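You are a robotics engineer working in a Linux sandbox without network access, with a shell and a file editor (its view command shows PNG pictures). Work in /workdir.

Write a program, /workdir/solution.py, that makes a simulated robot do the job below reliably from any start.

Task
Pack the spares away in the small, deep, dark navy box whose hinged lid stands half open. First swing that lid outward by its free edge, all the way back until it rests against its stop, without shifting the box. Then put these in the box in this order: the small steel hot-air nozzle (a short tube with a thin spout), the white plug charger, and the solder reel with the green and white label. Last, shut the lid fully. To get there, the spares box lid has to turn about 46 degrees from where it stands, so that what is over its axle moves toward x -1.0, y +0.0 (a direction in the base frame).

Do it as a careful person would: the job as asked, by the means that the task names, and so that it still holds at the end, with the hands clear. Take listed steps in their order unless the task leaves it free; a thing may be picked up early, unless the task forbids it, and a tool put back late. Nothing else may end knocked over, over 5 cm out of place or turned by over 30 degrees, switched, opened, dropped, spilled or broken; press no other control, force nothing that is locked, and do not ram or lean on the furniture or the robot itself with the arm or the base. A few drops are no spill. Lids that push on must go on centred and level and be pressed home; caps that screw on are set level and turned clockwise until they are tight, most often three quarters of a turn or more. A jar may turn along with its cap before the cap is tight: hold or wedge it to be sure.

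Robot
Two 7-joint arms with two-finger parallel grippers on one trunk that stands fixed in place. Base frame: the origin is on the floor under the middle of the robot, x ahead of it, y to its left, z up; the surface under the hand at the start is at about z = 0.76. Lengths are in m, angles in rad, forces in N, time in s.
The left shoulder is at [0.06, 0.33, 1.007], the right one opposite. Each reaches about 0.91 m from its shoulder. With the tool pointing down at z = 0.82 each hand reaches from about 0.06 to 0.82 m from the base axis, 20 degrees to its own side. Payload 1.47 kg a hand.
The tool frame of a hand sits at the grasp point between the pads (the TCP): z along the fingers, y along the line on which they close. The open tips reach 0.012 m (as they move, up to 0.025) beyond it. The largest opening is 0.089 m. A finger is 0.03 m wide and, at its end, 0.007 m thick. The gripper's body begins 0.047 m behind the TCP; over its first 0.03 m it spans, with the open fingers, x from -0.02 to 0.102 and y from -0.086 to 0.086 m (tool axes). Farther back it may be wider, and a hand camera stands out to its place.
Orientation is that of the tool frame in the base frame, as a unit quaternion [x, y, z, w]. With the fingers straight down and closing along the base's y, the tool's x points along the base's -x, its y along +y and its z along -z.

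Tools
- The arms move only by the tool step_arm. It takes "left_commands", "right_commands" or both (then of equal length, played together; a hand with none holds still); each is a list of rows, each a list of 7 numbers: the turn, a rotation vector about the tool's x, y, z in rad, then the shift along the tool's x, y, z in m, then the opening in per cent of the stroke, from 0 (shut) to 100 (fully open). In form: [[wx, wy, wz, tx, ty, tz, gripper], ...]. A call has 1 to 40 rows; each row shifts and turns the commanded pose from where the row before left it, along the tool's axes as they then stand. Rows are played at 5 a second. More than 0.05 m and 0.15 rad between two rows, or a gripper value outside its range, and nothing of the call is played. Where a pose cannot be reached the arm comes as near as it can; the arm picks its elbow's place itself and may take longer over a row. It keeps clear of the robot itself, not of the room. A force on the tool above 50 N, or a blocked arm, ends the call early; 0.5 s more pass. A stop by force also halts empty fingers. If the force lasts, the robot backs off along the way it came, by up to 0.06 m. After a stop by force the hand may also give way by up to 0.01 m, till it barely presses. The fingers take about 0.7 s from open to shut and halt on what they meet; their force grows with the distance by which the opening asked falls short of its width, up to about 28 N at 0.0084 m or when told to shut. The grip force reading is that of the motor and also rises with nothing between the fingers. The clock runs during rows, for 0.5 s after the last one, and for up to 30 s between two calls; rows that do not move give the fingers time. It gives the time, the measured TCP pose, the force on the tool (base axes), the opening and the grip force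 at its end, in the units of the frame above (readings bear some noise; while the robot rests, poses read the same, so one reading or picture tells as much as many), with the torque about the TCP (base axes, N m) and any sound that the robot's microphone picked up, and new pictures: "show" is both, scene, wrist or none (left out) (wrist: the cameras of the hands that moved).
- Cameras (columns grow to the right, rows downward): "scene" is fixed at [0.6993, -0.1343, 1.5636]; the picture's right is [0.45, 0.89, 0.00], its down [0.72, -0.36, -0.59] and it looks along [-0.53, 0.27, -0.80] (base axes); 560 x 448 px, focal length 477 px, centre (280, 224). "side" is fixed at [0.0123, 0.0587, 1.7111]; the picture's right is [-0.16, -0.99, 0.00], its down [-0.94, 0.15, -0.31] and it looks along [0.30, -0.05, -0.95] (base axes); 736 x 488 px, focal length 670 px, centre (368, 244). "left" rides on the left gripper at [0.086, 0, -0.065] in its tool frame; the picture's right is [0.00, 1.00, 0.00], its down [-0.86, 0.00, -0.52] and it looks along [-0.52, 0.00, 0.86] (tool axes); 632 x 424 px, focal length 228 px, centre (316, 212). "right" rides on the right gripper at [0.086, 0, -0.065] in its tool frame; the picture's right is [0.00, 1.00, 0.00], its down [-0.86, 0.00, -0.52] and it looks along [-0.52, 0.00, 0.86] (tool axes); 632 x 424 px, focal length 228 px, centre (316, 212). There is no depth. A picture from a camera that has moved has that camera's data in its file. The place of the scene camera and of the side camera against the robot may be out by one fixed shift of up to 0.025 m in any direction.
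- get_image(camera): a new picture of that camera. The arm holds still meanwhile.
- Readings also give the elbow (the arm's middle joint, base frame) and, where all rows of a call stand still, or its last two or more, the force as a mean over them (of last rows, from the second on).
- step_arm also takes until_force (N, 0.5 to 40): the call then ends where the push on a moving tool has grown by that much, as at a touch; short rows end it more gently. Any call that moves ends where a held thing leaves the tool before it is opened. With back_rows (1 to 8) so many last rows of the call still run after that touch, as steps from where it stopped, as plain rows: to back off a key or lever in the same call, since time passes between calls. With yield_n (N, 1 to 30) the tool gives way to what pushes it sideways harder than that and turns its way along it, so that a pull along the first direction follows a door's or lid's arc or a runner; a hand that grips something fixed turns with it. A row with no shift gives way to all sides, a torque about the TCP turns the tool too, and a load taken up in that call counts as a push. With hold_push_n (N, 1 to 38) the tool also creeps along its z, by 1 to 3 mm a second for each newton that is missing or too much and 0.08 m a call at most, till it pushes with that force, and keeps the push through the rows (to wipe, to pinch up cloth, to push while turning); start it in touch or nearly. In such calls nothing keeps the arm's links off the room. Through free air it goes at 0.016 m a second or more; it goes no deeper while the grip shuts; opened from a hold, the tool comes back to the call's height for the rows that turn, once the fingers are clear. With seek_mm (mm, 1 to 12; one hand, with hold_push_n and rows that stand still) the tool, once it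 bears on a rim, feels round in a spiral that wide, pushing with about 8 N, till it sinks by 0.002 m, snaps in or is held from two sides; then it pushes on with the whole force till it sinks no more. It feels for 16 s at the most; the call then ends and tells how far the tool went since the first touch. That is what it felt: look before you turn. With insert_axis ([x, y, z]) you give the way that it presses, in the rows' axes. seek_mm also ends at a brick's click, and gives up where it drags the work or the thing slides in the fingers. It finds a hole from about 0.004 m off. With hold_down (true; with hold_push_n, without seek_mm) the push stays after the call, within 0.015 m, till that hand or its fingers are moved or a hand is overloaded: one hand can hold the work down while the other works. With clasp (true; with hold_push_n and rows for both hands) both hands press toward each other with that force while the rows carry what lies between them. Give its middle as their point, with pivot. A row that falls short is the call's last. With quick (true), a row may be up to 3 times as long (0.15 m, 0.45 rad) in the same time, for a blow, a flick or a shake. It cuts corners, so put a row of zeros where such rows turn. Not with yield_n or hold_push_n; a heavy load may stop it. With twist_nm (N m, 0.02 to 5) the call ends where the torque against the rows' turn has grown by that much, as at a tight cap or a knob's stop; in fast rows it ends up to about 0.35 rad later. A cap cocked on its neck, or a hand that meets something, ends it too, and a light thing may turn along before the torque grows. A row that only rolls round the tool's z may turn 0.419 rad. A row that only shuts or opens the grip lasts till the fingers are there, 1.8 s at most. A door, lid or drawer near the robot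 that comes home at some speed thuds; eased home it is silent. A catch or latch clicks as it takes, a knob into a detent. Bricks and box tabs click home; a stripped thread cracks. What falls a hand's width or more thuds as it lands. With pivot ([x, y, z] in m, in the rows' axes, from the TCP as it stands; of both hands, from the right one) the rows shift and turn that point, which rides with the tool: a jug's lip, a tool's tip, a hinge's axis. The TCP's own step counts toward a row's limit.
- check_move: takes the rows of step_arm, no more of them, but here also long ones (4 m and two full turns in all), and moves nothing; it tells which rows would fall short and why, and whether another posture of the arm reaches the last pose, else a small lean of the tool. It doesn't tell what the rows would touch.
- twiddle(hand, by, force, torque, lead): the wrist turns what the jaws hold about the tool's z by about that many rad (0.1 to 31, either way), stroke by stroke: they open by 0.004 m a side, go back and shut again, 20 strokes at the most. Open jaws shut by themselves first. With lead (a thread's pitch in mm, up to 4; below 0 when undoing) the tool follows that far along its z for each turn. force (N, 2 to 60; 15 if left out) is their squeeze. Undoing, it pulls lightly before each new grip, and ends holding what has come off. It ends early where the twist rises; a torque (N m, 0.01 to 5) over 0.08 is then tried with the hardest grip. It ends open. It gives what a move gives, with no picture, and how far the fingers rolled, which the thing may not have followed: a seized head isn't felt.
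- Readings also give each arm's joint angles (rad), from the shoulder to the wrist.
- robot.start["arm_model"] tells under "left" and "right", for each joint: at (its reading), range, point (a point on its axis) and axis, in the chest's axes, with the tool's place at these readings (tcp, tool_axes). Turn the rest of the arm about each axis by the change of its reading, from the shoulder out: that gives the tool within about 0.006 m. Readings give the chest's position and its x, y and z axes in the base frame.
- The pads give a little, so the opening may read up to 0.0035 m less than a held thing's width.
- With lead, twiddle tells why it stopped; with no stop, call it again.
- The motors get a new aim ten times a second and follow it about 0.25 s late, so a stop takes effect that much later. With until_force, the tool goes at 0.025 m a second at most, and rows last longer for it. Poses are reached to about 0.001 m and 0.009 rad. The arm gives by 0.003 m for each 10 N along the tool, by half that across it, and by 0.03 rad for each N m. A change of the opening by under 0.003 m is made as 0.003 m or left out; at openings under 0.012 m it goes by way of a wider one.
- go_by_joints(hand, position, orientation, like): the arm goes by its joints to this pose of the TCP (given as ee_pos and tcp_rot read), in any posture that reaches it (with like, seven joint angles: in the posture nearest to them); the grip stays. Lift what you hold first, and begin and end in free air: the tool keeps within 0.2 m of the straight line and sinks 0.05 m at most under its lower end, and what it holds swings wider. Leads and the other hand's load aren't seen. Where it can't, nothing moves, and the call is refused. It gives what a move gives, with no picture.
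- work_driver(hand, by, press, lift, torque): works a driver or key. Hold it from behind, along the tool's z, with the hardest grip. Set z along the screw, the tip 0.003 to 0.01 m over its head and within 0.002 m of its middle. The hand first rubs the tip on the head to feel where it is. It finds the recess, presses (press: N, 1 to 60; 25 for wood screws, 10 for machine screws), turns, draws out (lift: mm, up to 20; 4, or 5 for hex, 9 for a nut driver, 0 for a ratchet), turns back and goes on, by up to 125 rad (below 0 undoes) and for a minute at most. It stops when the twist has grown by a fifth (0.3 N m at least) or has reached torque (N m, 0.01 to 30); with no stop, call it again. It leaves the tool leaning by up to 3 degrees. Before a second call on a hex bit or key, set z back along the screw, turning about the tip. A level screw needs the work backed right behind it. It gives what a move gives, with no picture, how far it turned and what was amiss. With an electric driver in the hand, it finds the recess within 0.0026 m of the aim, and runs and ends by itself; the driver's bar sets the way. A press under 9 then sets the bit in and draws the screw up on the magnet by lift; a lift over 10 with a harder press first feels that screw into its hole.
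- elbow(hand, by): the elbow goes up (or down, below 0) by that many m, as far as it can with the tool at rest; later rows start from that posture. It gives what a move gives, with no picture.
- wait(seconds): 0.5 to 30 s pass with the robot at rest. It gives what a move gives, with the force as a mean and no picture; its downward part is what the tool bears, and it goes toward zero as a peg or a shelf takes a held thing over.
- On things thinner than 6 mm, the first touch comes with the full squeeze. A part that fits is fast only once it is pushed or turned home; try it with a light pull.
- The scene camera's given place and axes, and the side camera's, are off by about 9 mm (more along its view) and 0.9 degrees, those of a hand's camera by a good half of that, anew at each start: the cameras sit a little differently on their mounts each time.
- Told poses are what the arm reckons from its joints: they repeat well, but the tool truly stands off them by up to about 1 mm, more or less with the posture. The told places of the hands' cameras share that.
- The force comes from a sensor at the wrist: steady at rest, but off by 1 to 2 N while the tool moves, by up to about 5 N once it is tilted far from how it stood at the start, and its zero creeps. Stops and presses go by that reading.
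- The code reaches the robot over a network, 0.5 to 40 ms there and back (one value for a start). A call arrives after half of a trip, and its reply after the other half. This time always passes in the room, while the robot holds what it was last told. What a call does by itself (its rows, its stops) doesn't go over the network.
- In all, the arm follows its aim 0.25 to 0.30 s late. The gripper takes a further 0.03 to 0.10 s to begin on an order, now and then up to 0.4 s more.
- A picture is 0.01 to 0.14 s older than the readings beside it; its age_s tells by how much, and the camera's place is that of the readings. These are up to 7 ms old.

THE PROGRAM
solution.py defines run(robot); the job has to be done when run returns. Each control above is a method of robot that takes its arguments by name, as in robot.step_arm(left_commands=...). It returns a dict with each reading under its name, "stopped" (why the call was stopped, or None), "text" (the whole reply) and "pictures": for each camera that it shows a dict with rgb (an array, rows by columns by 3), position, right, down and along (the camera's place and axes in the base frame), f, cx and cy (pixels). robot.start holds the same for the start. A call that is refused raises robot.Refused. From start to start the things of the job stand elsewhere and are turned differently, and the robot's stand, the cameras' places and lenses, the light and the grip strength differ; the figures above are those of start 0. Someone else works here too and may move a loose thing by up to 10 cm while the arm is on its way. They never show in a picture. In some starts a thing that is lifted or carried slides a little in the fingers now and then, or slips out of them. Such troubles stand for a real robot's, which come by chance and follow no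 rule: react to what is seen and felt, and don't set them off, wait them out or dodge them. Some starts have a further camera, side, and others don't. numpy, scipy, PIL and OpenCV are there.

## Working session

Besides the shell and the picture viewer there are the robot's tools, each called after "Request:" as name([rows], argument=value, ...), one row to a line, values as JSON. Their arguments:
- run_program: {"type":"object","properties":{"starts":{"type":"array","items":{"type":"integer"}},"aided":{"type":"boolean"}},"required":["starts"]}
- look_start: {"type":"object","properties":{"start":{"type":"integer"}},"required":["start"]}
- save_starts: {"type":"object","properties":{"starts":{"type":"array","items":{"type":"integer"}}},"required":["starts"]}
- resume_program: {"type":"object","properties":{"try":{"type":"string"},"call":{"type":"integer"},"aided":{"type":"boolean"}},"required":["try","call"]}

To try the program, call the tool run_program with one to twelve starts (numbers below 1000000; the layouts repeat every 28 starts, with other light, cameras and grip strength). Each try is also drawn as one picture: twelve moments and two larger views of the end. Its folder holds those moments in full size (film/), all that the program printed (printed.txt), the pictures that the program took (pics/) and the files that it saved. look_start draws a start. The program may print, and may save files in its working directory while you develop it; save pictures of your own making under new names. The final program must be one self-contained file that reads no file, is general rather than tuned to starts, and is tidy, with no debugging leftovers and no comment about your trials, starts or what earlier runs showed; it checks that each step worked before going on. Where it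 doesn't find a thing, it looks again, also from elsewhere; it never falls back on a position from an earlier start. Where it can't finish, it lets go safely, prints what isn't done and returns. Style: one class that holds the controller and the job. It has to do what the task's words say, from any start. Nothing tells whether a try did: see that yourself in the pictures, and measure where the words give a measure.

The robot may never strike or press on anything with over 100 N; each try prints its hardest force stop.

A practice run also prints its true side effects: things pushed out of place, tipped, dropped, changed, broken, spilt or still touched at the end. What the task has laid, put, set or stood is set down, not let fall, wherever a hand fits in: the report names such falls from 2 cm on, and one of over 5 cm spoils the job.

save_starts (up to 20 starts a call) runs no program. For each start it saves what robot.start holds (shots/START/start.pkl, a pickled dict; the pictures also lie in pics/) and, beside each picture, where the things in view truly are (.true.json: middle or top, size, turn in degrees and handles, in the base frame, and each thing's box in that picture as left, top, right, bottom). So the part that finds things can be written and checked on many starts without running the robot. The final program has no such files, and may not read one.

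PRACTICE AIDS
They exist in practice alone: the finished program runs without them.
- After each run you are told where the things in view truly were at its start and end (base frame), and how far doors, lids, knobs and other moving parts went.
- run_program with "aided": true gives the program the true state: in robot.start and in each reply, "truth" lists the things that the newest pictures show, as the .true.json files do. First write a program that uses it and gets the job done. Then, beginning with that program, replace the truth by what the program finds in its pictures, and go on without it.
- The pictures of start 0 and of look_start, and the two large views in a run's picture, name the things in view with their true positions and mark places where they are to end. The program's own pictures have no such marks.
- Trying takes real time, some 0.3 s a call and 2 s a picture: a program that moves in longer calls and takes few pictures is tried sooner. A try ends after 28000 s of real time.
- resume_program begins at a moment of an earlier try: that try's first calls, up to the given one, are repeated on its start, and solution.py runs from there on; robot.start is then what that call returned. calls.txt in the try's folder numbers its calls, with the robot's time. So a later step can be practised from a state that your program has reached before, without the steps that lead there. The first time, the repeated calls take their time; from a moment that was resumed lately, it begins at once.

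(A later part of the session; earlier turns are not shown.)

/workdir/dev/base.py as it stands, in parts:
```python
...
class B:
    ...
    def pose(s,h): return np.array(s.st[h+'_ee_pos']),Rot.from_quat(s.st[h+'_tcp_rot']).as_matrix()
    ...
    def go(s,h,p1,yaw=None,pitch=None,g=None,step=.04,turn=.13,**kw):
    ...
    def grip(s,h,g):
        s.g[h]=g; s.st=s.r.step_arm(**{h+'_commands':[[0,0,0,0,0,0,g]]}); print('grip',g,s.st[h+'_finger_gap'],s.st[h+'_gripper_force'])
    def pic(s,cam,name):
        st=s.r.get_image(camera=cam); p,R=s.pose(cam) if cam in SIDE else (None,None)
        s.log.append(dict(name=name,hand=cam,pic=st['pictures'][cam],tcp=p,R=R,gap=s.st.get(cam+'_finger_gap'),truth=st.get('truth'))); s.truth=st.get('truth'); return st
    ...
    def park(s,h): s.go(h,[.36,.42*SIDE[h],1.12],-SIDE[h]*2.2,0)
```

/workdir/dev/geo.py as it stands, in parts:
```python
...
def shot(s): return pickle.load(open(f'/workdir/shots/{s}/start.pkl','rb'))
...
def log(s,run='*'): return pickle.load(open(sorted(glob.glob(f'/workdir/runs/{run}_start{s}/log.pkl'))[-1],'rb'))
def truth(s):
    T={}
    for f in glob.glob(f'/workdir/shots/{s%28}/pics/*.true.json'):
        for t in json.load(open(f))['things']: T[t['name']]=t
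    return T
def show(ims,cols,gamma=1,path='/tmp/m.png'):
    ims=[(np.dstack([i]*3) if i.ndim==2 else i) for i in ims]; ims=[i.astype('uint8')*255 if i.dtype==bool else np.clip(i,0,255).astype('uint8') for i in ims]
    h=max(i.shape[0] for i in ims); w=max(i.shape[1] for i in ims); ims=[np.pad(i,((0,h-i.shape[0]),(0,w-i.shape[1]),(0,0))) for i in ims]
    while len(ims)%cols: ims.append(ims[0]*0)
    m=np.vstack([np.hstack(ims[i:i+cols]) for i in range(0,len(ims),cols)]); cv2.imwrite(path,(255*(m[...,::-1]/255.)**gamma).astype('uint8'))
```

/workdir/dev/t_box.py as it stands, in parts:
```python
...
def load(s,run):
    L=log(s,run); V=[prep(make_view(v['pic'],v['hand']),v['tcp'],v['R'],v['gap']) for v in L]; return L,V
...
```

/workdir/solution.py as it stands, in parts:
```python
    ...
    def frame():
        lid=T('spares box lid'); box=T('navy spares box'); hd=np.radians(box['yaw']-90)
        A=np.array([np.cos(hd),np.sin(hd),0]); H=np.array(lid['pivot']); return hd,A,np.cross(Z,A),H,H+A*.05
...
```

View /tmp/m.png

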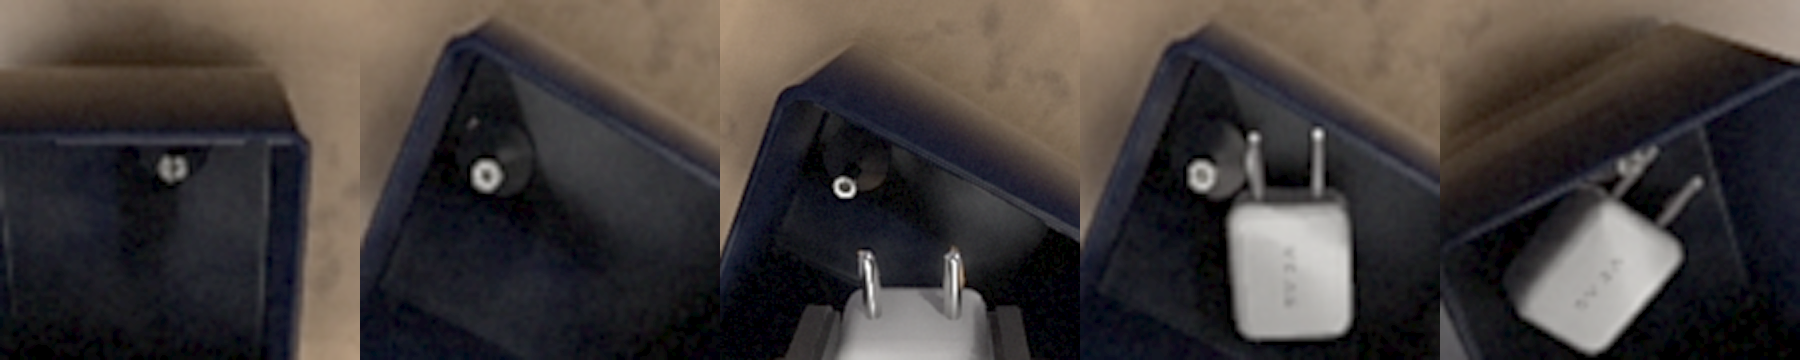

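```bash
mkdir -p /workdir/src; cd /workdir/src; cat > a_models.py <<'E'
"""Pack the hot-air nozzle, the plug charger and the solder reel into the navy spares box.

Everything is found with the two hand cameras. Their mounts are first calibrated against the
grain of the bench; then the outlines of simple solid models are fitted to the pictures. The
box is too light to be felt, so each move near it is planned for clearance beforehand and
checked by sight afterwards. Lengths are in m, angles in rad and forces in N.
"""
import itertools
from types import SimpleNamespace

import cv2
import numpy as np
from scipy import ndimage
from scipy.optimize import least_squares
from scipy.spatial import ConvexHull
from scipy.spatial.transform import Rotation

SIDE = {"left": 1, "right": -1}
UP = np.array([0.0, 0.0, 1.0])
STROKE = 0.089

BENCH_Z = 0.76
BENCH_AREA = (0.14, 0.88, -0.42, 0.38)
FLOOR_Z = BENCH_Z + 0.004
RIM_Z = BENCH_Z + 0.074
LOOK_Z = 1.03

INNER_HALF = np.array([0.047, 0.0525])
LID_THICKNESS = 0.0065
TAB_RADIUS = 0.108
LID_STOP = np.radians(100)


# ---------------------------------------------------------------- solids
# A solid is convex and given by its corners: a lower ring followed by an upper one.

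def rotation(vector):
    return Rotation.from_rotvec(vector).as_matrix()


def wrap(angle):
    return (angle + np.pi) % (2 * np.pi) - np.pi


def direction(heading):
    return np.array([np.cos(heading), np.sin(heading), 0.0])


def tool_axes(yaw, pitch=0.0):
    """Fingers down with the camera toward yaw; a positive pitch lifts the camera."""
    return rotation(yaw * UP) @ np.diag([1.0, -1.0, -1.0]) @ rotation([0, pitch, 0])


def grid(area, cell, z):
    x, y = np.meshgrid(np.arange(*area[:2], cell), np.arange(*area[2:], cell), indexing="ij")
    return np.dstack([x, y, np.full_like(x, z)])


def square(point, half):
    return point[0] - half, point[0] + half + 1e-6, point[1] - half, point[1] + half + 1e-6


def oblong(x0, x1, half, z, chamfer=0.002):
    side = [(x0, half - chamfer), (x0 + chamfer, half), (x1 - chamfer, half), (x1, half - chamfer)]
    return np.array([(x, y, z) for x, y in side] + [(x, -y, z) for x, y in side[::-1]])


def circle(radius, z):
    return np.array([radius * direction(a) + z * UP for a in np.arange(16) * np.pi / 8])


def slab(x0, x1, half, z0, z1, chamfer=0.002):
    return np.r_[oblong(x0, x1, half, z0, chamfer), oblong(x0, x1, half, z1, chamfer)]


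def cylinder(radius, z0, z1):
    return np.r_[circle(radius, z0), circle(radius, z1)]


def along_ring(ring, spacing=0.004):
    return np.concatenate([np.linspace(a, b, int(np.linalg.norm(b - a) / spacing) + 1, False)
                           for a, b in zip(ring, np.roll(ring, -1, axis=0))])


# ---------------------------------------------------------------- the box
# A box is (x, y, heading of its front, angle of its lid).

def box_frames(box):
    """Origin and axes of the body, and of the lid at its hinge."""
    foot, body = np.array([box[0], box[1], BENCH_Z]), rotation(box[2] * UP)
    return foot, body, foot + body @ [-0.05, 0, RIM_Z - BENCH_Z], body @ rotation([0, -box[3], 0])


def box_solids(box):
    """Body, lid and tab."""
    foot, body, hinge, lid = box_frames(box)
    walls = np.r_[oblong(-0.0477, 0.0477, 0.0531, 0), oblong(-0.0493, 0.0493, 0.0547, 0.073)]
    return [foot + walls @ body.T,
            hinge + slab(0.0012, 0.0992, 0.0542, 0.0014, 0.0061) @ lid.T,
            hinge + slab(0.0992, 0.1066, 0.0146, 0.0013, 0.0048, 0) @ lid.T]


def box_mouth(box):
    foot, body, _, _ = box_frames(box)
    return foot + oblong(-INNER_HALF[0], *INNER_HALF, RIM_Z - BENCH_Z, 0) @ body.T


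def box_points(box):
    """Points of the rim and the lid that a hand coming from above can meet."""
    _, _, hinge, lid = box_frames(box)
    body, cover, tab = box_solids(box)
    face = hinge + grid((0.004, 0.1, -0.054, 0.055), 0.009, 0).reshape(-1, 3) @ lid.T
    rings = (box_mouth(box), body[8:], cover[:8], cover[8:], tab[:8])
    return np.concatenate([face, *map(along_ring, rings)])


# ---------------------------------------------------------------- the hand

def finger_profile(gap):
    """A finger's outer side as (y, z) in the tool frame, from the tip to the knuckle."""
    swing = np.arcsin((gap / 2 - 0.009) / 0.055)
    tip = 0.055 * np.cos(swing) - 0.030
    steps = ((0, 0), (0.007, 0), (0.013, 0.009), (0.013, 0.041), (0.029, 0.0565))
    knuckle = (0.035 + 0.056 * np.sin(swing + 0.47), -0.091 + 0.056 * np.cos(swing + 0.47))
    return np.array([(gap / 2 + y, tip - z) for y, z in steps] + [knuckle])


def tip_reach(gap):
    return finger_profile(gap)[0, 1]


def hand_solids(gap):
    """Fingers, links, body, rear block, camera and wrist in the tool frame."""
    def across(profile, half):
        return np.array([(x, s * y, z) for y, z in profile for x in (-half, half) for s in (1, -1)])

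    profile = finger_profile(gap)
    return [across(profile[:4], 0.015), across(profile[3:5], 0.015), across(profile[4:], 0.007),
            oblong(-0.02, 0.02, 0.053, -0.047, 0), oblong(-0.059, 0, 0.016, -0.078, 0),
            oblong(0, 0.102, 0.025, -0.047, 0), circle(0.042, -0.075)]


def swept_planes(solids):
    """Bounding planes of the room that each solid sweeps when the tool is drawn back."""
    return [np.unique(ConvexHull(np.r_[solid, solid - UP]).equations.round(6), axis=0)
            for solid in solids]


def clearance(planes, points, positions, axes):
    """For each TCP position, how near the swept solids come to any of the points."""
    points = (points @ axes).astype(np.float32)
    positions = (np.reshape(positions, (-1, 3)) @ axes).astype(np.float32)
    least = np.full(len(positions), 1.0, np.float32)
    for faces in planes:
        outside = np.full((len(positions), len(points)), -1.0, np.float32)
        for face in faces.astype(np.float32):
            np.maximum(outside, points @ face[:3] + (face[3] - positions @ face[:3])[:, None], outside)
        least = np.minimum(least, outside.min(1, initial=1.0))
    return least

E
cat > ../dev/t_place.py <<'E'
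exec(open('/workdir/src/a_models.py').read())
import time
box=np.array([0,0,0,LID_STOP]); P=box_points(box); print(len(P))
noz=[cylinder(.011,0,.012),np.r_[circle(.011,.012),circle(.003,.021)],cylinder(.003,.021,.034)]
chg=[slab(-.022,.022,.018,0,.024,.003),slab(.022,.041,.0115,.010,.014,0)]
reel=[cylinder(.0225,0,.024)]
def study(sol,w,bite,sup,turn,off,pts,wish,cap,wt,play=.004):
    hz=bite+tip_reach(w); ax=tool_axes(turn)
    held=[(s-[off,0,hz])@ax for s in sol]
    pl=swept_planes(hand_solids(w+play)+held); out=[]
    for yaw in np.radians(np.arange(-120,121,10)):
        G=grid((-.036,.0361,-.036,.0361),.002,sup+hz).reshape(-1,3); A=tool_axes(yaw)
        c=clearance(pl,pts,G,A); it=G[:,:2]-off*direction(yaw-turn)[:2]; sc=np.minimum(c,cap)-wt*np.linalg.norm(it-wish,axis=1); i=sc.argmax()
        out.append((sc[i],round(np.degrees(yaw)),np.round(it[i]*1e3),round(float(c[i])*1e3,1)))
    out.sort(key=lambda o:-o[0]); return out
t=time.time()
for o in study(noz,.006,.0225,FLOOR_Z,0,0,P,[.047,.0525],.004,.2)[:5]: print('noz',o[1:])
print(time.time()-t)
for nz in ([.023,.033],[.028,.025]):
  N=np.concatenate([along_ring(r) for s in noz for r in s.reshape(2,-1,3)])+[*nz,FLOOR_Z]
  for bite in (.010,.013):
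    for turn in (0,np.pi):
      for off in (-.006,0,.006):
        print(nz,bite,round(turn),off,[o[1:] for o in study(chg,.036,bite,FLOOR_Z,turn,off,np.r_[P,N],[0,0],.01,.01)[:2]])
for o in study(reel,.045,.004,FLOOR_Z+.024,0,0,P,[0,0],.01,.5)[:14]: print('reel',o[1:])
E
python ../dev/t_place.py | sed 's/array//g'
```

```text
591
noz (0, ([28., 22.]), 3.9)
noz (-90, ([16., 32.]), 4.2)
noz (90, ([16., 32.]), 4.2)
noz (-80, ([14., 28.]), 4.0)
noz (100, ([14., 28.]), 4.0)
1.0200371742248535
[0.023, 0.033] 0.01 0 -0.006 [(-40, ([ 5., -6.]), 2.1), (-30, ([ 5., -5.]), 0.6)]
[0.023, 0.033] 0.01 0 0 [(-40, ([ 0., -2.]), 2.1), (-30, ([0., 0.]), 0.7)]
[0.023, 0.033] 0.01 0 0.006 [(-40, ([-5.,  2.]), 2.1), (-30, ([-1.,  1.]), 0.7)]
[0.023, 0.033] 0.01 3 -0.006 [(40, ([-5., -4.]), 2.7), (30, ([-1., -3.]), 2.1)]
[0.023, 0.033] 0.01 3 0 [(40, ([0., 0.]), 2.7), (-40, ([ 0., -2.]), 2.1)]
[0.023, 0.033] 0.01 3 0.006 [(-40, ([ 5., -6.]), 2.1), (40, ([3., 2.]), 1.2)]
[0.023, 0.033] 0.013 0 -0.006 [(-40, ([ 5., -4.]), 2.5), (-30, ([ 5., -5.]), 0.6)]
[0.023, 0.033] 0.013 0 0 [(-40, ([0., 0.]), 2.5), (-30, ([2., 0.]), 1.7)]
[0.023, 0.033] 0.013 0 0.006 [(-40, ([-5.,  4.]), 2.5), (-30, ([-3.,  3.]), 1.7)]
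[0.023, 0.033] 0.013 3 -0.006 [(30, ([ 1., -3.]), 2.7), (40, ([-5., -4.]), 2.7)]
[0.023, 0.033] 0.013 3 0 [(40, ([0., 0.]), 2.7), (-40, ([0., 0.]), 2.5)]
[0.023, 0.033] 0.013 3 0.006 [(-40, ([ 5., -4.]), 2.5), (-30, ([ 7., -3.]), 1.7)]
[0.028, 0.025] 0.01 0 -0.006 [(-40, ([ 5., -8.]), 1.0), (-30, ([ 3., -7.]), -0.4)]
[0.028, 0.025] 0.01 0 0 [(-40, ([ 0., -4.]), 1.0), (-30, ([-2., -4.]), -0.4)]
[0.028, 0.025] 0.01 0 0.006 [(-40, ([-5., -0.]), 1.0), (-30, ([-7., -1.]), -0.4)]
[0.028, 0.025] 0.01 3 -0.006 [(40, ([-5., -4.]), 2.7), (30, ([-1., -3.]), 2.1)]
[0.028, 0.025] 0.01 3 0 [(40, ([0., 0.]), 2.7), (30, ([2., 0.]), 1.6)]
[0.028, 0.025] 0.01 3 0.006 [(40, ([3., 2.]), 1.2), (-40, ([ 5., -8.]), 1.0)]
[0.028, 0.025] 0.013 0 -0.006 [(-40, ([ 3., -6.]), 2.0), (-30, ([ 5., -5.]), 0.6)]
[0.028, 0.025] 0.013 0 0 [(-40, ([-2., -2.]), 2.0), (0, ([ 2., -2.]), 0.7)]
[0.028, 0.025] 0.013 0 0.006 [(-40, ([-7.,  2.]), 2.0), (0, ([-2.,  0.]), 1.4)]
[0.028, 0.025] 0.013 3 -0.006 [(30, ([ 1., -3.]), 2.7), (40, ([-5., -4.]), 2.7)]
[0.028, 0.025] 0.013 3 0 [(40, ([0., 0.]), 2.7), (30, ([2., 0.]), 2.1)]
[0.028, 0.025] 0.013 3 0.006 [(-40, ([ 3., -6.]), 2.0), (40, ([ 3., -0.]), 1.2)]
reel (0, ([8., 0.]), 9.1)
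reel (-30, ([ 4., -2.]), 6.5)
reel (30, ([4., 2.]), 6.5)
reel (-40, ([2., 0.]), 4.8)
reel (40, ([2., 0.]), 4.8)
reel (-20, ([6., 0.]), 6.2)
reel (20, ([6., 0.]), 6.2)
reel (-10, ([10.,  0.]), 7.9)
reel (10, ([10.,  0.]), 7.9)
reel (50, ([ 4., -2.]), 2.1)
reel (-50, ([4., 2.]), 2.1)
reel (-120, ([6., 0.]), -0.9)
reel (-60, ([6., 0.]), -0.9)
reel (60, ([6., 0.]), -0.9)
```

```bash
cd /workdir; cat > solution.py <<'E'
import sys,os; sys.path.insert(0,'/workdir/dev')
from base import *
exec(open('/workdir/src/a_models.py').read())
def run(robot):
    b=B(robot); pi=np.pi; b.verbose=False; h='left'
    b.truth=robot.start['truth']
    def T(n): return [t for t in b.truth if t['name']==n][0]
    Z=np.array([0,0,1.])
    def frame():
        lid=T('spares box lid'); box=T('navy spares box'); hd=np.radians(box['yaw']-90)
        A=np.array([np.cos(hd),np.sin(hd),0]); H=np.array(lid['pivot']); return hd,A,np.cross(Z,A),H,H+A*.05
    hd,A,Bv,H,C=frame()
    b.park('right')
    def tcp(th,r,off):
        th=np.radians(th); return H+A*(r*np.cos(th))+Z*(r*np.sin(th))+off
    off=A*.015+Z*.013
    b.go(h,H+A*.09+Z*.18,hd,0,g=0); b.go(h,tcp(54,.108,off)+A*.01)
    for th in (60,70,80,90,97,100): b.go(h,tcp(th,.108,off),step=.005)
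    p=b.pose(h)[0]+A*.015; b.go(h,p); b.go(h,[*p[:2],1.0]); b.pic(h,'open')
    P=box_points([0,0,0,LID_STOP])
    for g,dy,depth,u0,dirs in ((45,0,56,.008,(180,)),(45,20,58,.004,(90,270,180)),(45,40,59,0,(0,90,180,270)),(45,-40,59,0,(180,0)),(10,90,48,.012,(180,0)),(10,60,48,.012,(180,)),(10,0,48,.012,(180,))):
        hd,A,Bv,H,C=frame(); c=C+A*u0; b.go(h,[*c[:2],.97]); b.go(h,[*c[:2],.97],hd+np.radians(dy),g=g); gap=b.st[h+'_finger_gap']; z=.834-depth/1e3+tip_reach(gap)
        pl=swept_planes(hand_solids(gap))
        for a in dirs:
            hd,A,Bv,H,C=frame(); c=C+A*u0; L0=np.array(T('spares box lid')['centre'])
            d=direction(np.radians(a)); D=A*d[0]+Bv*d[1]; s=np.arange(0,.04,.0005)
            pos=np.array([u0,0,z])+s[:,None]*d; cl=np.array([clearance([q],P,pos,tool_axes(np.radians(dy))) for q in pl]); i=np.argmax(cl.min(0)<0); free=s[i]
            b.go(h,[*c[:2],z],until_force=5); q=c+D*(free+.007); b.go(h,[*q[:2],z],step=.005); b.pic(h,'probe')
            at=(b.pose(h)[0]-c)@D; mv=(frame()[3]-H)@D
            print('g',g,'yaw',dy,'dir',a,'model %.1f part %d | at %.1f moved %.0f lid %.0f free %.1f'%(free*1e3,cl[:,i].argmin(),at*1e3,mv*1e3,(np.array(T('spares box lid')['centre'])-L0)@D*1e3,(at-mv)*1e3),T('navy spares box')['tilt'],T('navy spares box')['yaw'],T('spares box lid')['now'])
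            b.go(h,[*c[:2],z],step=.005); b.pic(h,'out')
        b.go(h,[*b.pose(h)[0][:2],.97])
E
```

```text
(no output)
```

Request:
run_program(starts=[6], aided=true)

```text
start 6: the program ran to its end; ended at 141 s after 103 calls; force stops 0; side effects: none; picture: runs/008_start6/film.png
truly, at the start (base frame, m): spares box lid middle [0.384, -0.086, 0.877], turned to 53.8 degrees (shut 0.0, open 100.0); spare hot-air nozzle middle [0.28, 0.175, 0.777], turned 45.0 degrees; navy spares box middle [0.406, -0.083, 0.797], turned 98.0 degrees; plug charger middle [0.502, 0.167, 0.772], turned 157.0 degrees; solder reel middle [0.293, -0.015, 0.772], turned 142.0 degrees; soldering station plug middle [0.59, -0.242, 0.91], turned 0.0 degrees; soldering station cord middle [0.571, -0.279, 0.795]; orange keypad flex middle [0.586, 0.159, 0.753], turned 162.0 degrees; opened phone housing middle [0.59, 0.18, 0.753], turned 170.0 degrees; soldering station middle [0.566, -0.405, 0.802], turned 90.0 degrees
truly, at the end (base frame, m): spares box lid middle [0.332, -0.084, 0.884], turned to 100.0 degrees (shut 0.0, open 100.0); spare hot-air nozzle middle [0.28, 0.175, 0.777], turned 45.0 degrees; navy spares box middle [0.394, -0.083, 0.797], turned 91.0 degrees; plug charger middle [0.502, 0.167, 0.772], turned 157.0 degrees; solder reel middle [0.293, -0.015, 0.772], turned 142.0 degrees; soldering station plug middle [0.59, -0.242, 0.91], turned 0.0 degrees; soldering station cord middle [0.571, -0.279, 0.795]; orange keypad flex middle [0.586, 0.159, 0.753], turned 162.0 degrees; soldering station middle [0.566, -0.405, 0.802], turned 90.0 degrees; opened phone housing middle [0.59, 0.18, 0.753], turned 170.0 degrees; brass wool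 tip cleaner middle [0.55, -0.505, 0.778], turned 90.0 degrees; steel pick middle [0.707, -0.259, 0.764], turned -150.0 degrees; black hard rubber block middle [0.69, -0.325, 0.764], turned 102.0 degrees; tool case lid middle [0.806, -0.103, 0.778], turned to -0.0 degrees (shut 0.0, open 105.0)
truly, parts that move: spares box lid turns from 0 (shut) to 100 (open) degrees: 53.8 at the start, 53.8 to 100 on the way, 100 at the end; tool case lid turns from 0 (shut) to 105 (open) degrees: -0 at the start, -0 to -0 on the way, -0 at the end; side cutters arm turns from 0 (shut) to 26 (open) degrees: -0 at the start, -0 to -0 on the way, -0 at the end
g 45 yaw 0 dir 180 model 8.0 part 4 | at 15.0 moved 2 lid 2 free 13.0 0 98.0 100.0
g 45 yaw 20 dir 90 model 2.0 part 1 | at 8.1 moved 7 lid 7 free 1.0 0 98.0 100.0
g 45 yaw 20 dir 270 model 2.0 part 1 | at 8.9 moved 4 lid 4 free 4.8 0 94.0 100.0
g 45 yaw 20 dir 180 model 3.0 part 4 | at 10.4 moved 4 lid 4 free 6.4 0 93.0 100.0
g 45 yaw 40 dir 0 model 5.5 part 1 | at 12.7 moved 4 lid 4 free 8.8 0 95.0 100.0
g 45 yaw 40 dir 90 model 6.0 part 1 | at 12.4 moved 6 lid 6 free 6.3 0 94.0 100.0
g 45 yaw 40 dir 180 model 3.5 part 3 | at 10.7 moved 5 lid 5 free 5.6 0 95.0 100.0
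g 45 yaw 40 dir 270 model 6.0 part 1 | at 12.4 moved 2 lid 2 free 10.3 0 93.0 100.0
g 45 yaw -40 dir 180 model 3.5 part 3 | at 10.3 moved 5 lid 5 free 5.3 0 91.0 100.0
g 45 yaw -40 dir 0 model 5.5 part 1 | at 12.4 moved 3 lid 3 free 9.4 0 90.0 100.0
g 10 yaw 90 dir 180 model 10.5 part 2 | at 17.7 moved 8 lid 8 free 9.7 0 89.0 100.0
g 10 yaw 90 dir 0 model 11.0 part 1 | at 18.3 moved 8 lid 8 free 10.3 0 89.0 100.0
g 10 yaw 60 dir 180 model 12.0 part 3 | at 18.9 moved 4 lid 4 free 14.9 0 91.0 100.0
g 10 yaw 0 dir 180 model 13.5 part 4 | at 20.0 moved 2 lid 2 free 18.0 0 91.0 100.0
```

```bash
cd /workdir/dev
python - <<'E'
from geo import *
import glob
ims=[cv2.imread(sorted(glob.glob('/workdir/runs/008_start6/film/*'))[k])[...,::-1] for k in (3,)]
ims+=[shot(s)['pictures']['scene']['rgb'] for s in (13,23)]
show(ims,3)
print(shot(0)['arm_model']['left']['range'])
E
```

```text
[[-3.05433, 3.05433], [-2.02458, 2.05949], [-3.05433, 3.05433], [-0.05236, 3.15905], [-3.05433, 3.05433], [-1.65806, 3.10669], [-3.05433, 3.05433]]
```

View /tmp/m.png

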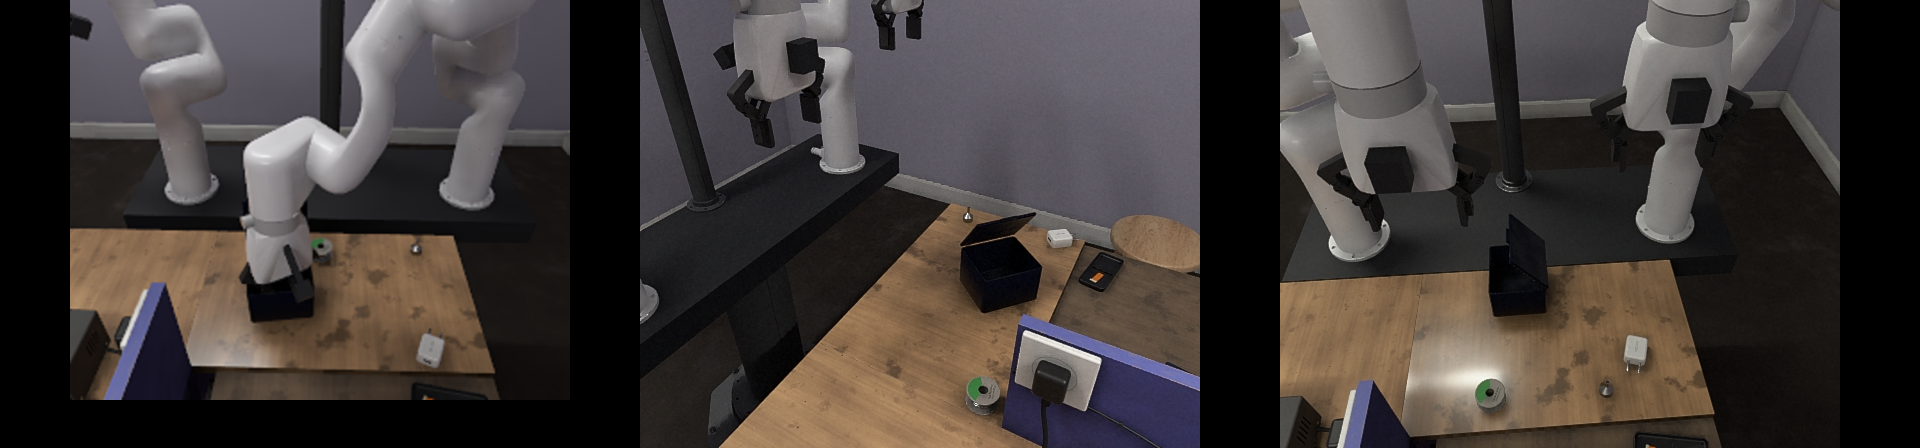

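```bash
cd /workdir/src; python - <<'E'
s=open('a_models.py').read()
s=s.replace('''across(profile[3:5], 0.015), across(profile[4:], 0.007),
            oblong(-0.02, 0.02, 0.053, -0.047, 0), oblong(-0.059, 0, 0.016, -0.078, 0),
            oblong(0, 0.102, 0.025, -0.047, 0), circle(0.042, -0.075)]
''','''across(profile[3:5], 0.012), across(profile[4:], 0.007),
            oblong(-0.018, 0.018, 0.053, -0.047, 0), oblong(-0.056, 0, 0.016, -0.078, 0),
            oblong(0, 0.102, 0.025, -0.047, 0), circle(0.04, -0.075)]


def finger_solids(gap):
    """Each finger and its links on their own, as they stand in the hand camera's way."""
    profile = finger_profile(gap)
    root = (gap / 2, profile[3, 1])
    return [np.array([(x, s * y, z) for y, z in part for x in (-0.016, 0.016)])
            for part in ([*profile[:4], root], [*profile[3:], root, (0.01, -0.06)])
            for s in (1, -1)]
''')
s=s.replace('''# ---------------------------------------------------------------- the hand
''','''# ---------------------------------------------------------------- the spares
# A rest is a way in which a spare can lie, with its origin under the place to grip.
#   solids: its shape            face: the solids that look pale from above
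#   level: the face's height     size: about the face's radius
#   width: the jaws' gap on it   bite: how high the finger tips hold it
#   round: whether any yaw of the hand will do; otherwise the jaws close along its y

NOZZLE_SOLIDS = [cylinder(0.011, 0, 0.012), np.r_[circle(0.011, 0.012), circle(0.003, 0.021)],
                 cylinder(0.003, 0.021, 0.034)]
CHARGER_SOLIDS = [slab(-0.0215, 0.0215, 0.0175, 0, 0.0235, 0.003),
                  slab(0.022, 0.041, 0.0115, 0.010, 0.014, 0)]
REEL_SOLIDS = [cylinder(0.0225, 0, 0.002), cylinder(0.015, 0.002, 0.022),
               cylinder(0.0225, 0.022, 0.024)]

RESTS = {
    "nozzle": [
        SimpleNamespace(solids=NOZZLE_SOLIDS, face=NOZZLE_SOLIDS[1:2], level=0.015, size=0.010,
                        width=0.006, bite=0.022, round=True)],
    "charger": [
        SimpleNamespace(solids=CHARGER_SOLIDS, face=CHARGER_SOLIDS[:1], level=0.02, size=0.021,
                        width=0.036, bite=0.011, round=False)],
    "reel": [
        SimpleNamespace(solids=REEL_SOLIDS, face=REEL_SOLIDS[2:], level=0.024, size=0.022,
                        width=0.045, bite=0.005, round=True)],
}


def placed(solids, position, heading):
    return [position + solid @ rotation(heading * UP).T for solid in solids]


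def spare_solids(spare):
    return placed(spare.rest.solids, spare.position, spare.heading)


def spare_points(spare):
    return np.concatenate([along_ring(ring) for solid in spare_solids(spare)
                           for ring in np.split(solid, 2)])


# ---------------------------------------------------------------- the hand
''')
open('a_models.py','w').write(s)
E
cat > b_vision.py <<'E'

# ---------------------------------------------------------------- views

def blur(image, sigma):
    return cv2.GaussianBlur(image, (0, 0), sigma)


def ramp(value, low, high):
    return np.clip((value - low) / (high - low), 0, 1)


def set_mount(view, mount):
    """Correct the camera's told pose by a shift and a turn in its own axes."""
    view.eye = view.told_eye + view.told_axes @ mount[:3]
    view.axes = view.told_axes @ rotation(mount[3:])


def project(view, points):
    local = (points - view.eye) @ view.axes
    return view.centre + view.f * local[..., :2] / np.maximum(local[..., 2:], 1e-3)


def cast(view, pixels, z):
    flat = (pixels - view.centre) / view.f
    rays = np.concatenate([flat, np.ones_like(flat[..., :1])], -1) @ view.axes.T
    return view.eye + rays * (z - view.eye[2]) / rays[..., 2:]


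def sample(image, pixels, outside=np.nan):
    count = pixels.size // 2
    rows = np.pad(pixels.reshape(-1, 2).astype(np.float32), ((0, 1024 - count % 1024), (0, 0)))
    values = cv2.remap(image, rows.reshape(-1, 1024, 2), None, cv2.INTER_LINEAR,
                       borderMode=cv2.BORDER_CONSTANT, borderValue=(outside,) * 4)
    return values.reshape(-1, *image.shape[2:])[:count].reshape(pixels.shape[:-1] + image.shape[2:])


def cover(view, solids, margin=0):
    """The pixels that these solids cover, widened by a margin."""
    mask = np.zeros(view.pale.shape, np.uint8)
    for solid in solids:
        corners = np.round(8 * project(view, solid)).astype(np.int32)
        cv2.fillConvexPoly(mask, cv2.convexHull(corners), 1, shift=3)
    return cv2.dilate(mask, np.ones((2 * margin + 1,) * 2, np.uint8))


def make_view(picture, hand, mount, in_the_way):
    """A picture with its camera, and its colours judged against those of the bench's wood."""
    view = SimpleNamespace(
        hand=hand, in_the_way=in_the_way, f=picture["f"],
        centre=np.array([picture["cx"], picture["cy"]]) - 0.5,
        told_eye=np.array(picture["position"], float),
        told_axes=Rotation.from_matrix(
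            np.c_[picture["right"], picture["down"], picture["along"]]).as_matrix())
    set_mount(view, mount)
    rgb = picture["rgb"].astype(np.float32)
    smooth = blur(rgb, 0.6) + 4
    bench = sample(smooth, project(view, grid(BENCH_AREA, 0.005, BENCH_Z)), 1).reshape(-1, 3)
    bench = bench[bench[:, 0] >= min(70, bench[:, 0].max())]
    warmth = bench[:, 0] / bench[:, 2]
    wood = np.median(bench[warmth >= np.percentile(warmth, 50)], axis=0)
    red, green, blue = np.moveaxis(np.log(smooth / wood), 2, 0)
    view.tone = red + green
    view.grey = blue - red
    view.linear = blur((rgb[..., 0] / wood[0]) ** 2.2, 0.4)
    view.light = ramp(red, -1.0, -0.5)
    view.wood = view.light * ramp(view.grey, 0.3, 0.2)
    view.pale = ramp(view.grey, 0.12, 0.38) * ramp(blue, -0.8, -0.4)
    view.white = view.pale * ramp(blue, 0.2, 0.5)
    view.green = view.pale * ramp(green - (red + blue) / 2, 0.15, 0.35)
    view.purple = ramp(blue - green, 0.6, 0.8) * ramp(blue, -1.3, -0.9)
    return view


def hand_mask(view):
    return cover(view, view.in_the_way, 3)


def gather(views, masks, colour, points):
    """One row per view of a colour's strength at these points; NaN where it doesn't show them."""
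    return np.array([sample(np.where(mask, np.float32("nan"), getattr(view, colour)),
                            project(view, points)) for view, mask in zip(views, masks)])


def mean_seen(values, axis=0):
    return np.nansum(values, axis) / np.maximum(np.isfinite(values).sum(axis), 1)


# ---------------------------------------------------------------- calibration

def peak_offset(left, middle, right):
    return 0.5 * (left - right) / (left - 2 * middle + right - 1e-12)


def match_bench(views, reach):
    """For each pair of views, pairs of pixels that show the same spot of the bench's grain."""
    cell, half = 0.0015, 12
    plane, wide = grid(BENCH_AREA, cell, BENCH_Z), half + reach
    grain, usable = [], []
    for view in views:
        pixels = project(view, plane)
        tone = sample(view.tone, pixels, 0)
        wood = blur(sample(view.wood, pixels, 0), 1.5) > 0.6
        wood &= np.linalg.norm(plane - view.eye, axis=2) < 0.62
        wood = cv2.erode(wood.astype(np.uint8), np.ones((2 * half + 5,) * 2, np.uint8))
        usable.append(np.pad(wood[wide:-wide, wide:-wide], wide))
        grain.append(blur(tone, 1.0) - blur(tone, 6))
    matches = []
    for a, b in itertools.combinations(range(len(views)), 2):
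        spots = cv2.goodFeaturesToTrack(grain[a], 60, 0.03, 12, mask=usable[a] & usable[b],
                                        blockSize=15)
        pairs = []
        for j, i in [] if spots is None else spots[:, 0].astype(int):
            score = cv2.matchTemplate(grain[b][i - wide:i + wide + 1, j - wide:j + wide + 1],
                                      grain[a][i - half:i + half + 1, j - half:j + half + 1],
                                      cv2.TM_CCOEFF_NORMED)
            di, dj = np.unravel_index(score.argmax(), score.shape)
            if score.max() > 0.7 and 0 < di < 2 * reach and 0 < dj < 2 * reach:
                shift = np.array([di - reach + peak_offset(*score[di - 1:di + 2, dj]),
                                  dj - reach + peak_offset(*score[di, dj - 1:dj + 2]), 0])
                pairs.append([project(views[a], plane[i, j]),
                              project(views[b], plane[i, j] + cell * shift)])
        if pairs:
            matches.append((views[a], views[b], np.array(pairs)))
    return matches


def calibrate(views):
    """Each hand camera's mount error, such that all views agree on the bench; None if they don't."""
    spread = np.array([[0.004] * 3 + [0.008] * 3] * 2 + [[0.0005] * 3 + [0.001] * 3] * len(views))

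    def misses(x):
        errors = x.reshape(-1, 6) * spread
        for view, own in zip(views, errors[2:]):
            set_mount(view, errors[list(SIDE).index(view.hand)] + own)
        return np.concatenate([cast(a, pairs[:, 0], BENCH_Z) - cast(b, pairs[:, 1], BENCH_Z)
                               for a, b, pairs in matches])[:, :2]

    def cost(x):
        miss = misses(x) / tolerance
        return np.r_[(0.7 * miss / (1 + (miss ** 2).sum(1, keepdims=True)) ** 0.4).ravel(), x]

    x = np.zeros(spread.size)
    for reach, tolerance in ((18, 0.002), (4, 0.0007)):
        matches = match_bench(views, reach)
        if len(matches) < len(views):
            return None
        x = least_squares(cost, x, ftol=1e-4).x
        miss = np.median(np.linalg.norm(misses(x), axis=1))
    return dict(zip(SIDE, x.reshape(-1, 6) * spread)) if miss < 0.001 else None


# ---------------------------------------------------------------- fitting outlines

def outline(view, mask, solids):
    """Points on the solids' unhidden outline, as weights of their corners, with outward normals."""
    first = np.cumsum([0, *map(len, solids)])
    weights, normals = [np.zeros((0, first[-1]))], [np.zeros((0, 2))]
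    for k, solid in enumerate(solids):
        corners = project(view, solid).astype(np.float32)
        hull = cv2.convexHull(corners, returnPoints=False)[:, 0]
        hidden = mask | cover(view, solids[:k] + solids[k + 1:])
        for a, b in zip(hull, np.roll(hull, -1)):
            edge = corners[b] - corners[a]
            length = np.linalg.norm(edge)
            if not 0.3 < length < 2000:
                continue
            count = max(1, int(length / 3))
            share = (np.arange(count) + 0.5) / count
            normal = np.array([edge[1], -edge[0]]) / length
            pixels = corners[a] + share[:, None] * edge
            share = share[~sample(hidden, np.array([pixels, pixels + 3 * normal]), 1).any(0)]
            weight = np.zeros((len(share), first[-1]))
            weight[:, first[k] + a], weight[:, first[k] + b] = 1 - share, share
            weights.append(weight)
            normals.append(np.tile(normal, (len(share), 1)))
    return np.concatenate(weights), np.concatenate(normals)


def find_edges(image, is_edge, pixels, normals, reach):
    """The sharpest fitting step along each normal, and whether there is one."""
    steps = np.arange(-reach - 2, reach + 2.1, 0.5)
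    profiles = np.nan_to_num(sample(image, pixels[:, None] + steps[:, None] * normals[:, None]))
    windows = np.lib.stride_tricks.sliding_window_view(profiles, 9, axis=1)
    sharpness = np.abs(np.sqrt(windows[..., 3] + 0.01) - np.sqrt(windows[..., 5] + 0.01))
    strength = sharpness * is_edge(windows[..., 0], windows[..., -1])
    best = (strength * np.exp(-0.3 * (steps[4:-4] / reach) ** 2)).argmax(1)
    window = windows[np.arange(len(best)), best]
    inside = np.clip((window[:, -1:] - window) / (window[:, -1:] - window[:, :1] + 1e-6), 0, 1)
    offsets = steps[best] + 0.5 * (inside.sum(1) - 0.5)
    found = strength.any(1) & (best > 0) & (best < 4 * reach)
    return pixels + offsets[:, None] * normals, found


def box_edges(view, pixels, normals, reach):
    """Edges of the dark box, and which points count: against a dark ground there is no telling."""
    edges, found = find_edges(
        view.linear, lambda inner, outer: (inner < 0.27 * np.minimum(outer, 1)) & (outer > 0.06),
        pixels, normals, reach)
    return edges, found, found | (sample(view.light, pixels + 3 * normals, 0) > 0.5)


def spare_edges(view, pixels, normals, reach):
    edges, found = find_edges(view.pale, lambda inner, outer: inner - outer > 0.35,
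                              pixels, normals, reach)
    return edges, found, np.ones(len(pixels), bool)


def fit_outline(views, masks, solids_at, edges_of, guess, scale, reaches):
    """Parameters that lay the solids' outline on the edges; the share and count that then agree."""
    def misses(x):
        corners = np.concatenate(solids_at(x))
        return np.concatenate([((project(view, weights @ corners) - edges) * normals).sum(1)
                               for view, weights, normals, edges in found_edges])

    x = np.array(guess, float)
    for reach in reaches:
        solids, found_edges, expected = solids_at(x), [], 0
        for view, mask in zip(views, masks):
            weights, normals = outline(view, mask, solids)
            pixels = project(view, weights @ np.concatenate(solids))
            edges, found, counts = edges_of(view, pixels, normals, reach)
            found_edges.append((view, weights[found], normals[found], edges[found]))
            expected += counts.sum()
        x = least_squares(lambda x: np.r_[misses(x), 0.05 * (x - guess) / scale], x,
                          loss="cauchy", f_scale=reach / 5, x_scale=scale, ftol=1e-4).x
    agreeing = (np.abs(misses(x)) < 1.2).sum()
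    return x, agreeing / max(expected, 1), agreeing


# ---------------------------------------------------------------- finding things

def contrast(inside, around, radius, near, far):
    """Means of one map over a disc and of another over a ring, about every cell."""
    distance = np.hypot(*np.mgrid[-int(far):int(far) + 1, -int(far):int(far) + 1])
    disc, ring = distance <= radius, (distance >= near) & (distance <= far)
    return cv2.filter2D(inside, -1, disc / disc.sum()), cv2.filter2D(around, -1, ring / ring.sum())


def fit_box(views, guess):
    masks = [hand_mask(view) for view in views]
    return fit_outline(views, masks, box_solids, box_edges, guess, [0.001, 0.001, 0.02, 0.01],
                       (10, 5, 3))


def search_box(views):
    """The best fit at the largest patch that is dark in all views and has wood around it."""
    masks = [hand_mask(view) for view in views]

    def darkness(points):
        light = gather(views, masks, "light", points)
        return np.isfinite(light).any(0) * (1 - np.nan_to_num(light).max(0))

    plane = grid(BENCH_AREA, 0.005, BENCH_Z + 0.01)
    wood = np.nan_to_num(gather(views, masks, "wood", plane)).max(0)
    dark, wooden = contrast(darkness(plane), wood, 10, 15, 18)
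    spots = grid(square(plane.reshape(-1, 3)[(dark ** 2 * wooden).argmax()], 0.02), 0.005, 0)
    spots, headings, fits = spots.reshape(-1, 1, 3), np.radians(np.arange(0, 360, 10)), []
    for angle in np.radians([3, 30, 54, 78, 100]):
        probes = np.array([np.concatenate([0.9 * solid + 0.1 * solid.mean(0)
                                           for solid in box_solids([0, 0, heading, angle])[:2]])
                           for heading in headings])
        scores = darkness(probes[:, None] + spots).mean(2)
        best = scores.max(1)
        peaks = np.flatnonzero(best == ndimage.maximum_filter1d(best, 9, mode="wrap"))
        fits += [fit_box(views, [*spots[scores[k].argmax(), 0, :2], headings[k], angle])
                 for k in peaks[np.argsort(-best[peaks])][:3]]
    return max(fits, key=lambda fit: fit[1] * fit[2])


def spare_masks(views, box, inside):
    """What each view hides of the inside of the box, or else of the bench."""
    solids = box_solids(box)
    if inside:
        return [hand_mask(view) | cover(view, solids[1:]) | 1 - cover(view, [box_mouth(box)])
                for view in views]
    return [hand_mask(view) | cover(view, solids, 2) for view in views]


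def turn_to_prongs(views, masks, spare):
    """The charger's heading, toward the end at which its two prongs show."""
    lines = grid((0.027, 0.039, -0.019, 0.02), 0.00095, 0.012)[:, ::10]
    evidence = []
    for heading in (spare.heading, spare.heading + np.pi):
        points = placed([lines], spare.position, heading)[0]
        values = np.array([gather(views, masks, colour, points) for colour in ("grey", "tone")])
        steps = np.abs(np.diff(values, axis=-1))
        evidence.append(mean_seen(np.minimum(steps[..., ::2], steps[..., 1::2]).ravel()))
    return spare.heading + np.pi * np.argmax(evidence)


def fit_spare(views, masks, guess, reaches=(6, 3, 3)):
    """The guess brought onto the pictures, with a score from 0 to 1 for outline and colour."""
    z, rest = guess.position[2], guess.rest
    (x, y, heading), share, count = fit_outline(
        views, masks, lambda p: placed(rest.face, [p[0], p[1], z], p[2]), spare_edges,
        [*guess.position[:2], guess.heading], [0.001, 0.001, 0.05], reaches)
    spare = SimpleNamespace(name=guess.name, rest=rest, position=np.array([x, y, z]),
                            heading=heading)
    top = spare.position + circle(0.6 * rest.size, rest.level)
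    pale, white, green = (mean_seen(gather(views, masks, colour, top).ravel())
                          for colour in ("pale", "white", "green"))
    colour = {"nozzle": 1.4 * pale, "charger": white - 3 * green,
              "reel": 1.2 * pale - white + 3 * green}[spare.name]
    spare.score = share * np.clip(colour, 0, 1) * ramp(count, 4, 12)
    return spare


def search_spare(views, masks, name, area, z):
    """The best fit of any rest of this spare on a support at height z."""
    cell, fits = 0.002, []
    for rest in RESTS[name]:
        plane = grid(area, cell, z + rest.level)
        values = gather(views, masks, "pale", plane)
        pale = mean_seen(values) * (np.isfinite(values).sum(0) >= min(2, len(views)))
        size = rest.size / cell
        inner, outer = contrast(pale, pale, 0.8 * size, 1.3 * size, 1.3 * size + 3)
        score = inner - outer
        peaks = np.flatnonzero(score == ndimage.maximum_filter(score, 15))
        for peak in peaks[np.argsort(-score.flat[peaks])][:4]:
            position = plane.reshape(-1, 3)[peak] - rest.level * UP
            for heading in [0.0] if rest.round else np.arange(4) * np.pi / 4:
                guess = SimpleNamespace(name=name, rest=rest, position=position, heading=heading)
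                fits.append(fit_spare(views, masks, guess))
    return max(fits, key=lambda spare: spare.score)


def panel_points(views, box):
    """Top points of the tall blue panel: the room that looks purple from all sides."""
    masks = spare_masks(views, box, False)
    room = np.array([grid(BENCH_AREA, 0.006, z) for z in np.arange(0.84, 0.97, 0.02)])
    purple = gather(views, masks, "purple", room)
    solid = (mean_seen(purple) > 0.7) & (np.isfinite(purple).sum(0) >= 3)
    standing = ndimage.binary_dilation(solid.sum(0) >= 3)
    top = np.where(solid, room[..., 2], 0).max(0)
    return np.c_[room[0][standing][:, :2], ndimage.maximum_filter(top, 7)[standing] + 0.01]

E
cat > ../dev/t_vis.py <<'E'
import sys,time; sys.path.insert(0,'/workdir/dev')
from geo import log,truth,show,shot
exec(''.join(open('/workdir/src/'+f).read() for f in ('a_models.py','b_vision.py')))
NAME={'nozzle':'spare hot-air nozzle','charger':'plug charger','reel':'solder reel'}
def views_of(L,m=None): return [make_view(l['pic'],l['hand'],np.zeros(6) if m is None else m[l['hand']],[l['tcp']+s@l['R'].T for s in finger_solids(l['gap'])]) for l in L]
if __name__=='__main__':
  ims=[]
  for s in map(int,sys.argv[1:]):
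    V=views_of(log(s,'005')); T=truth(s); t0=time.time(); m=calibrate(V); t1=time.time()
    box,sh,n=search_box(V); t2=time.time(); b=T['navy spares box']; e=box-[*b['centre'][:2],np.radians(b['yaw']-90),np.radians(53.8)]
    o='%d box %.2f %d %s %s'%(s,sh,n,np.round(e[:2]*1e3,1),np.round(np.degrees(wrap(e[2:])),1))
    M=spare_masks(V,box,False)
    for name in RESTS:
        sp=search_spare(V,M,name,BENCH_AREA,BENCH_Z); t=T[NAME[name]]; c=np.array(t['centre'])
        if name=='charger': sp.heading=turn_to_prongs(V,M,sp); c=c-.009*direction(sp.heading); o+=' hd %.0f'%np.degrees(wrap(sp.heading-np.radians(t['yaw'])))
        o+=' %s %.2f %s'%(name[:3],sp.score,np.round((sp.position-c)[:2]*1e3,1))
    t3=time.time(); P=panel_points(V,box)
    print(o,'pan',len(P),np.round([P[:,0].min(),P[:,1].max(),P[:,2].max()],3),'t %.1f %.1f %.1f %.1f'%(t1-t0,t2-t1,t3-t2,time.time()-t3))
E
cd ../dev; export OMP_NUM_THREADS=1; (python t_vis.py 0 1 2 3 4 5 > /tmp/a.txt 2>&1 & python t_vis.py 6 7 8 9 10 11 > /tmp/b.txt 2>&1; wait); cat /tmp/a.txt /tmp/b.txt
```

```text
0 box 0.92 753 [-0.3  0.5] [-0.8  0. ] noz 0.78 [-0.5  1.2] hd -0 cha 0.82 [-1.4  0.8] ree 0.57 [-1.4 -1.4] pan 635 [ 0.482 -0.186  0.97 ] t 1.7 1.2 1.1 0.0
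1 box 0.85 641 [-0.5  0.5] [-0.3 -0.1] noz 0.72 [-0.1  0.4] hd -0 cha 0.89 [-0.   0.9] ree 0.63 [-0.6 -0.1] pan 450 [ 0.584 -0.18   0.97 ] t 1.3 1.1 1.1 0.0
2 box 0.88 669 [-0.2 -0.9] [0.2 0.1] noz 0.79 [-0.3 -0.9] hd 1 cha 0.95 [ 0.3 -0.8] ree 0.41 [-3.2 -0.6] pan 461 [ 0.536 -0.186  0.97 ] t 1.3 1.1 1.0 0.0
3 box 0.91 693 [-1.1  0.2] [-0.3 -0.2] noz 0.60 [-0.1 -0.3] hd 0 cha 0.73 [0.4 0. ] ree 0.50 [-1.4  0.3] pan 433 [ 0.578 -0.216  0.97 ] t 1.4 1.1 1.1 0.0
4 box 0.90 629 [-0.1 -0.5] [ 0.1 -0. ] noz 0.83 [-0.1  0.2] hd -0 cha 0.94 [-0.3 -0.8] ree 0.60 [-1.8 -0.9] pan 433 [ 0.578 -0.18   0.97 ] t 1.2 1.1 1.1 0.0
5 box 0.91 651 [-0.5  0.7] [-0.5 -0.1] noz 0.48 [-0.4  0.9] hd 1 cha 0.94 [-0.4  0. ] ree 0.38 [1.7 0.7] pan 631 [ 0.536 -0.168  0.97 ] t 1.2 1.2 1.1 0.0
6 box 0.96 711 [0.1 0.7] [ 0.2 -0.2] noz 0.89 [-0.  -1.5] hd -0 cha 0.93 [-0.1  0. ] ree 0.48 [-1.   0.5] pan 300 [ 0.53 -0.18  0.97] t 1.5 1.2 1.1 0.0
7 box 0.91 765 [ 0.1 -0.4] [0.5 0. ] noz 0.79 [ 0.3 -0.7] hd -1 cha 0.79 [ 0.6 -0.3] ree 0.69 [ 1.3 -0.1] pan 482 [ 0.536 -0.18   0.97 ] t 1.3 1.2 1.1 0.0
8 box 0.91 734 [ 0.2 -0.3] [-0.3 -0. ] noz 0.66 [ 0.9 -1.8] hd 1 cha 0.90 [ 1.3 -0.6] ree 0.52 [-0.6 -1.4] pan 928 [ 0.53  -0.204  0.97 ] t 1.4 1.2 1.1 0.0
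9 box 0.84 624 [0.2 0.9] [ 0.3 -0. ] noz 0.76 [ 0.4 -0.7] hd 1 cha 0.90 [-0.6  0.2] ree 0.41 [ 2.1 -1.5] pan 560 [ 0.488 -0.18   0.97 ] t 1.3 1.2 1.1 0.0
10 box 0.83 634 [0.6 1. ] [-0.3  0. ] noz 0.77 [ 1.7 -0.5] hd -1 cha 0.91 [0.9 0.7] ree 0.46 [ 0.7 -0.5] pan 549 [ 0.53 -0.18  0.97] t 1.3 1.2 1.1 0.0
11 box 0.92 649 [-0.3  0.4] [-0.1  0.1] noz 0.79 [-0.6 -0.1] hd -0 cha 0.87 [-0.2 -0.3] ree 0.57 [-0.4 -1.2] pan 760 [ 0.53 -0.21  0.97] t 1.2 1.2 1.1 0.0
```

```bash
cd /workdir/dev; cat > t_reel.py <<'E'
from t_vis import *
import pickle,os
def cached(s):
    L=log(s,'005'); V=views_of(L); e=pickle.load(open('cal005.pkl','rb'))[s]
    for v,(p,a) in zip(V,e[1]): v.eye,v.axes=p,a
    return V,e[2]
if __name__=='__main__':
  ims=[]
  for s in (0,2,5,9,10):
    V,box=cached(s); M=spare_masks(V,box,False); c=np.array([*truth(s)['solder reel']['centre'][:2],.76]); o=''
    for face in (REEL_SOLIDS[2:],REEL_SOLIDS[::2],[cylinder(.0225,0,.024)],[cylinder(.0235,0.022,.024)]):
        RESTS['reel'][0].face=face; sp=fit_spare(V,M,SimpleNamespace(name='reel',rest=RESTS['reel'][0],position=c,heading=0)); o+=' %.2f %s'%(sp.score,np.round((sp.position-c)[:2]*1e3,1))
    print(s,o)
    for v in V:
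        u,w=project(v,c+.012*UP).astype(int); 
        if 30<u<600 and 30<w<394 and len(ims)<24:
            im=cv2.resize(v.pale[w-30:w+30,u-30:u+30]*255,None,fx=4,fy=4); im=np.dstack([im]*3).astype(np.uint8)
            for k in (0,2): cv2.polylines(im,[((project(v,c+REEL_SOLIDS[k][16:])-[u-30,w-30]+.5)*4).astype(np.int32)],True,(255,0,0) if k else (0,255,0))
            ims.append(im)
  show(ims,8)
E
python t_reel.py
```

```text
0  0.58 [-1.4 -1.5] 0.88 [-1.3 -0.8] 0.88 [-1.1 -1. ] 0.79 [-0.9 -0.4]
2  0.41 [-3.2 -0.7] 0.66 [ 0.7 -1.3] 0.62 [ 0.3 -1.6] 0.59 [-0.3 -0.6]
5  0.40 [1.7 0.6] 0.68 [ 0.6 -0.6] 0.70 [ 0.5 -0.6] 0.54 [ 0. -0.]
9  0.41 [ 2.2 -1.5] 0.58 [ 1.7 -1.3] 0.60 [ 1.6 -1.5] 0.66 [ 1.  -0.1]
10  0.49 [ 0.5 -0.6] 0.81 [ 0.4 -0.1] 0.82 [0.5 0. ] 0.69 [0.1 1. ]
```

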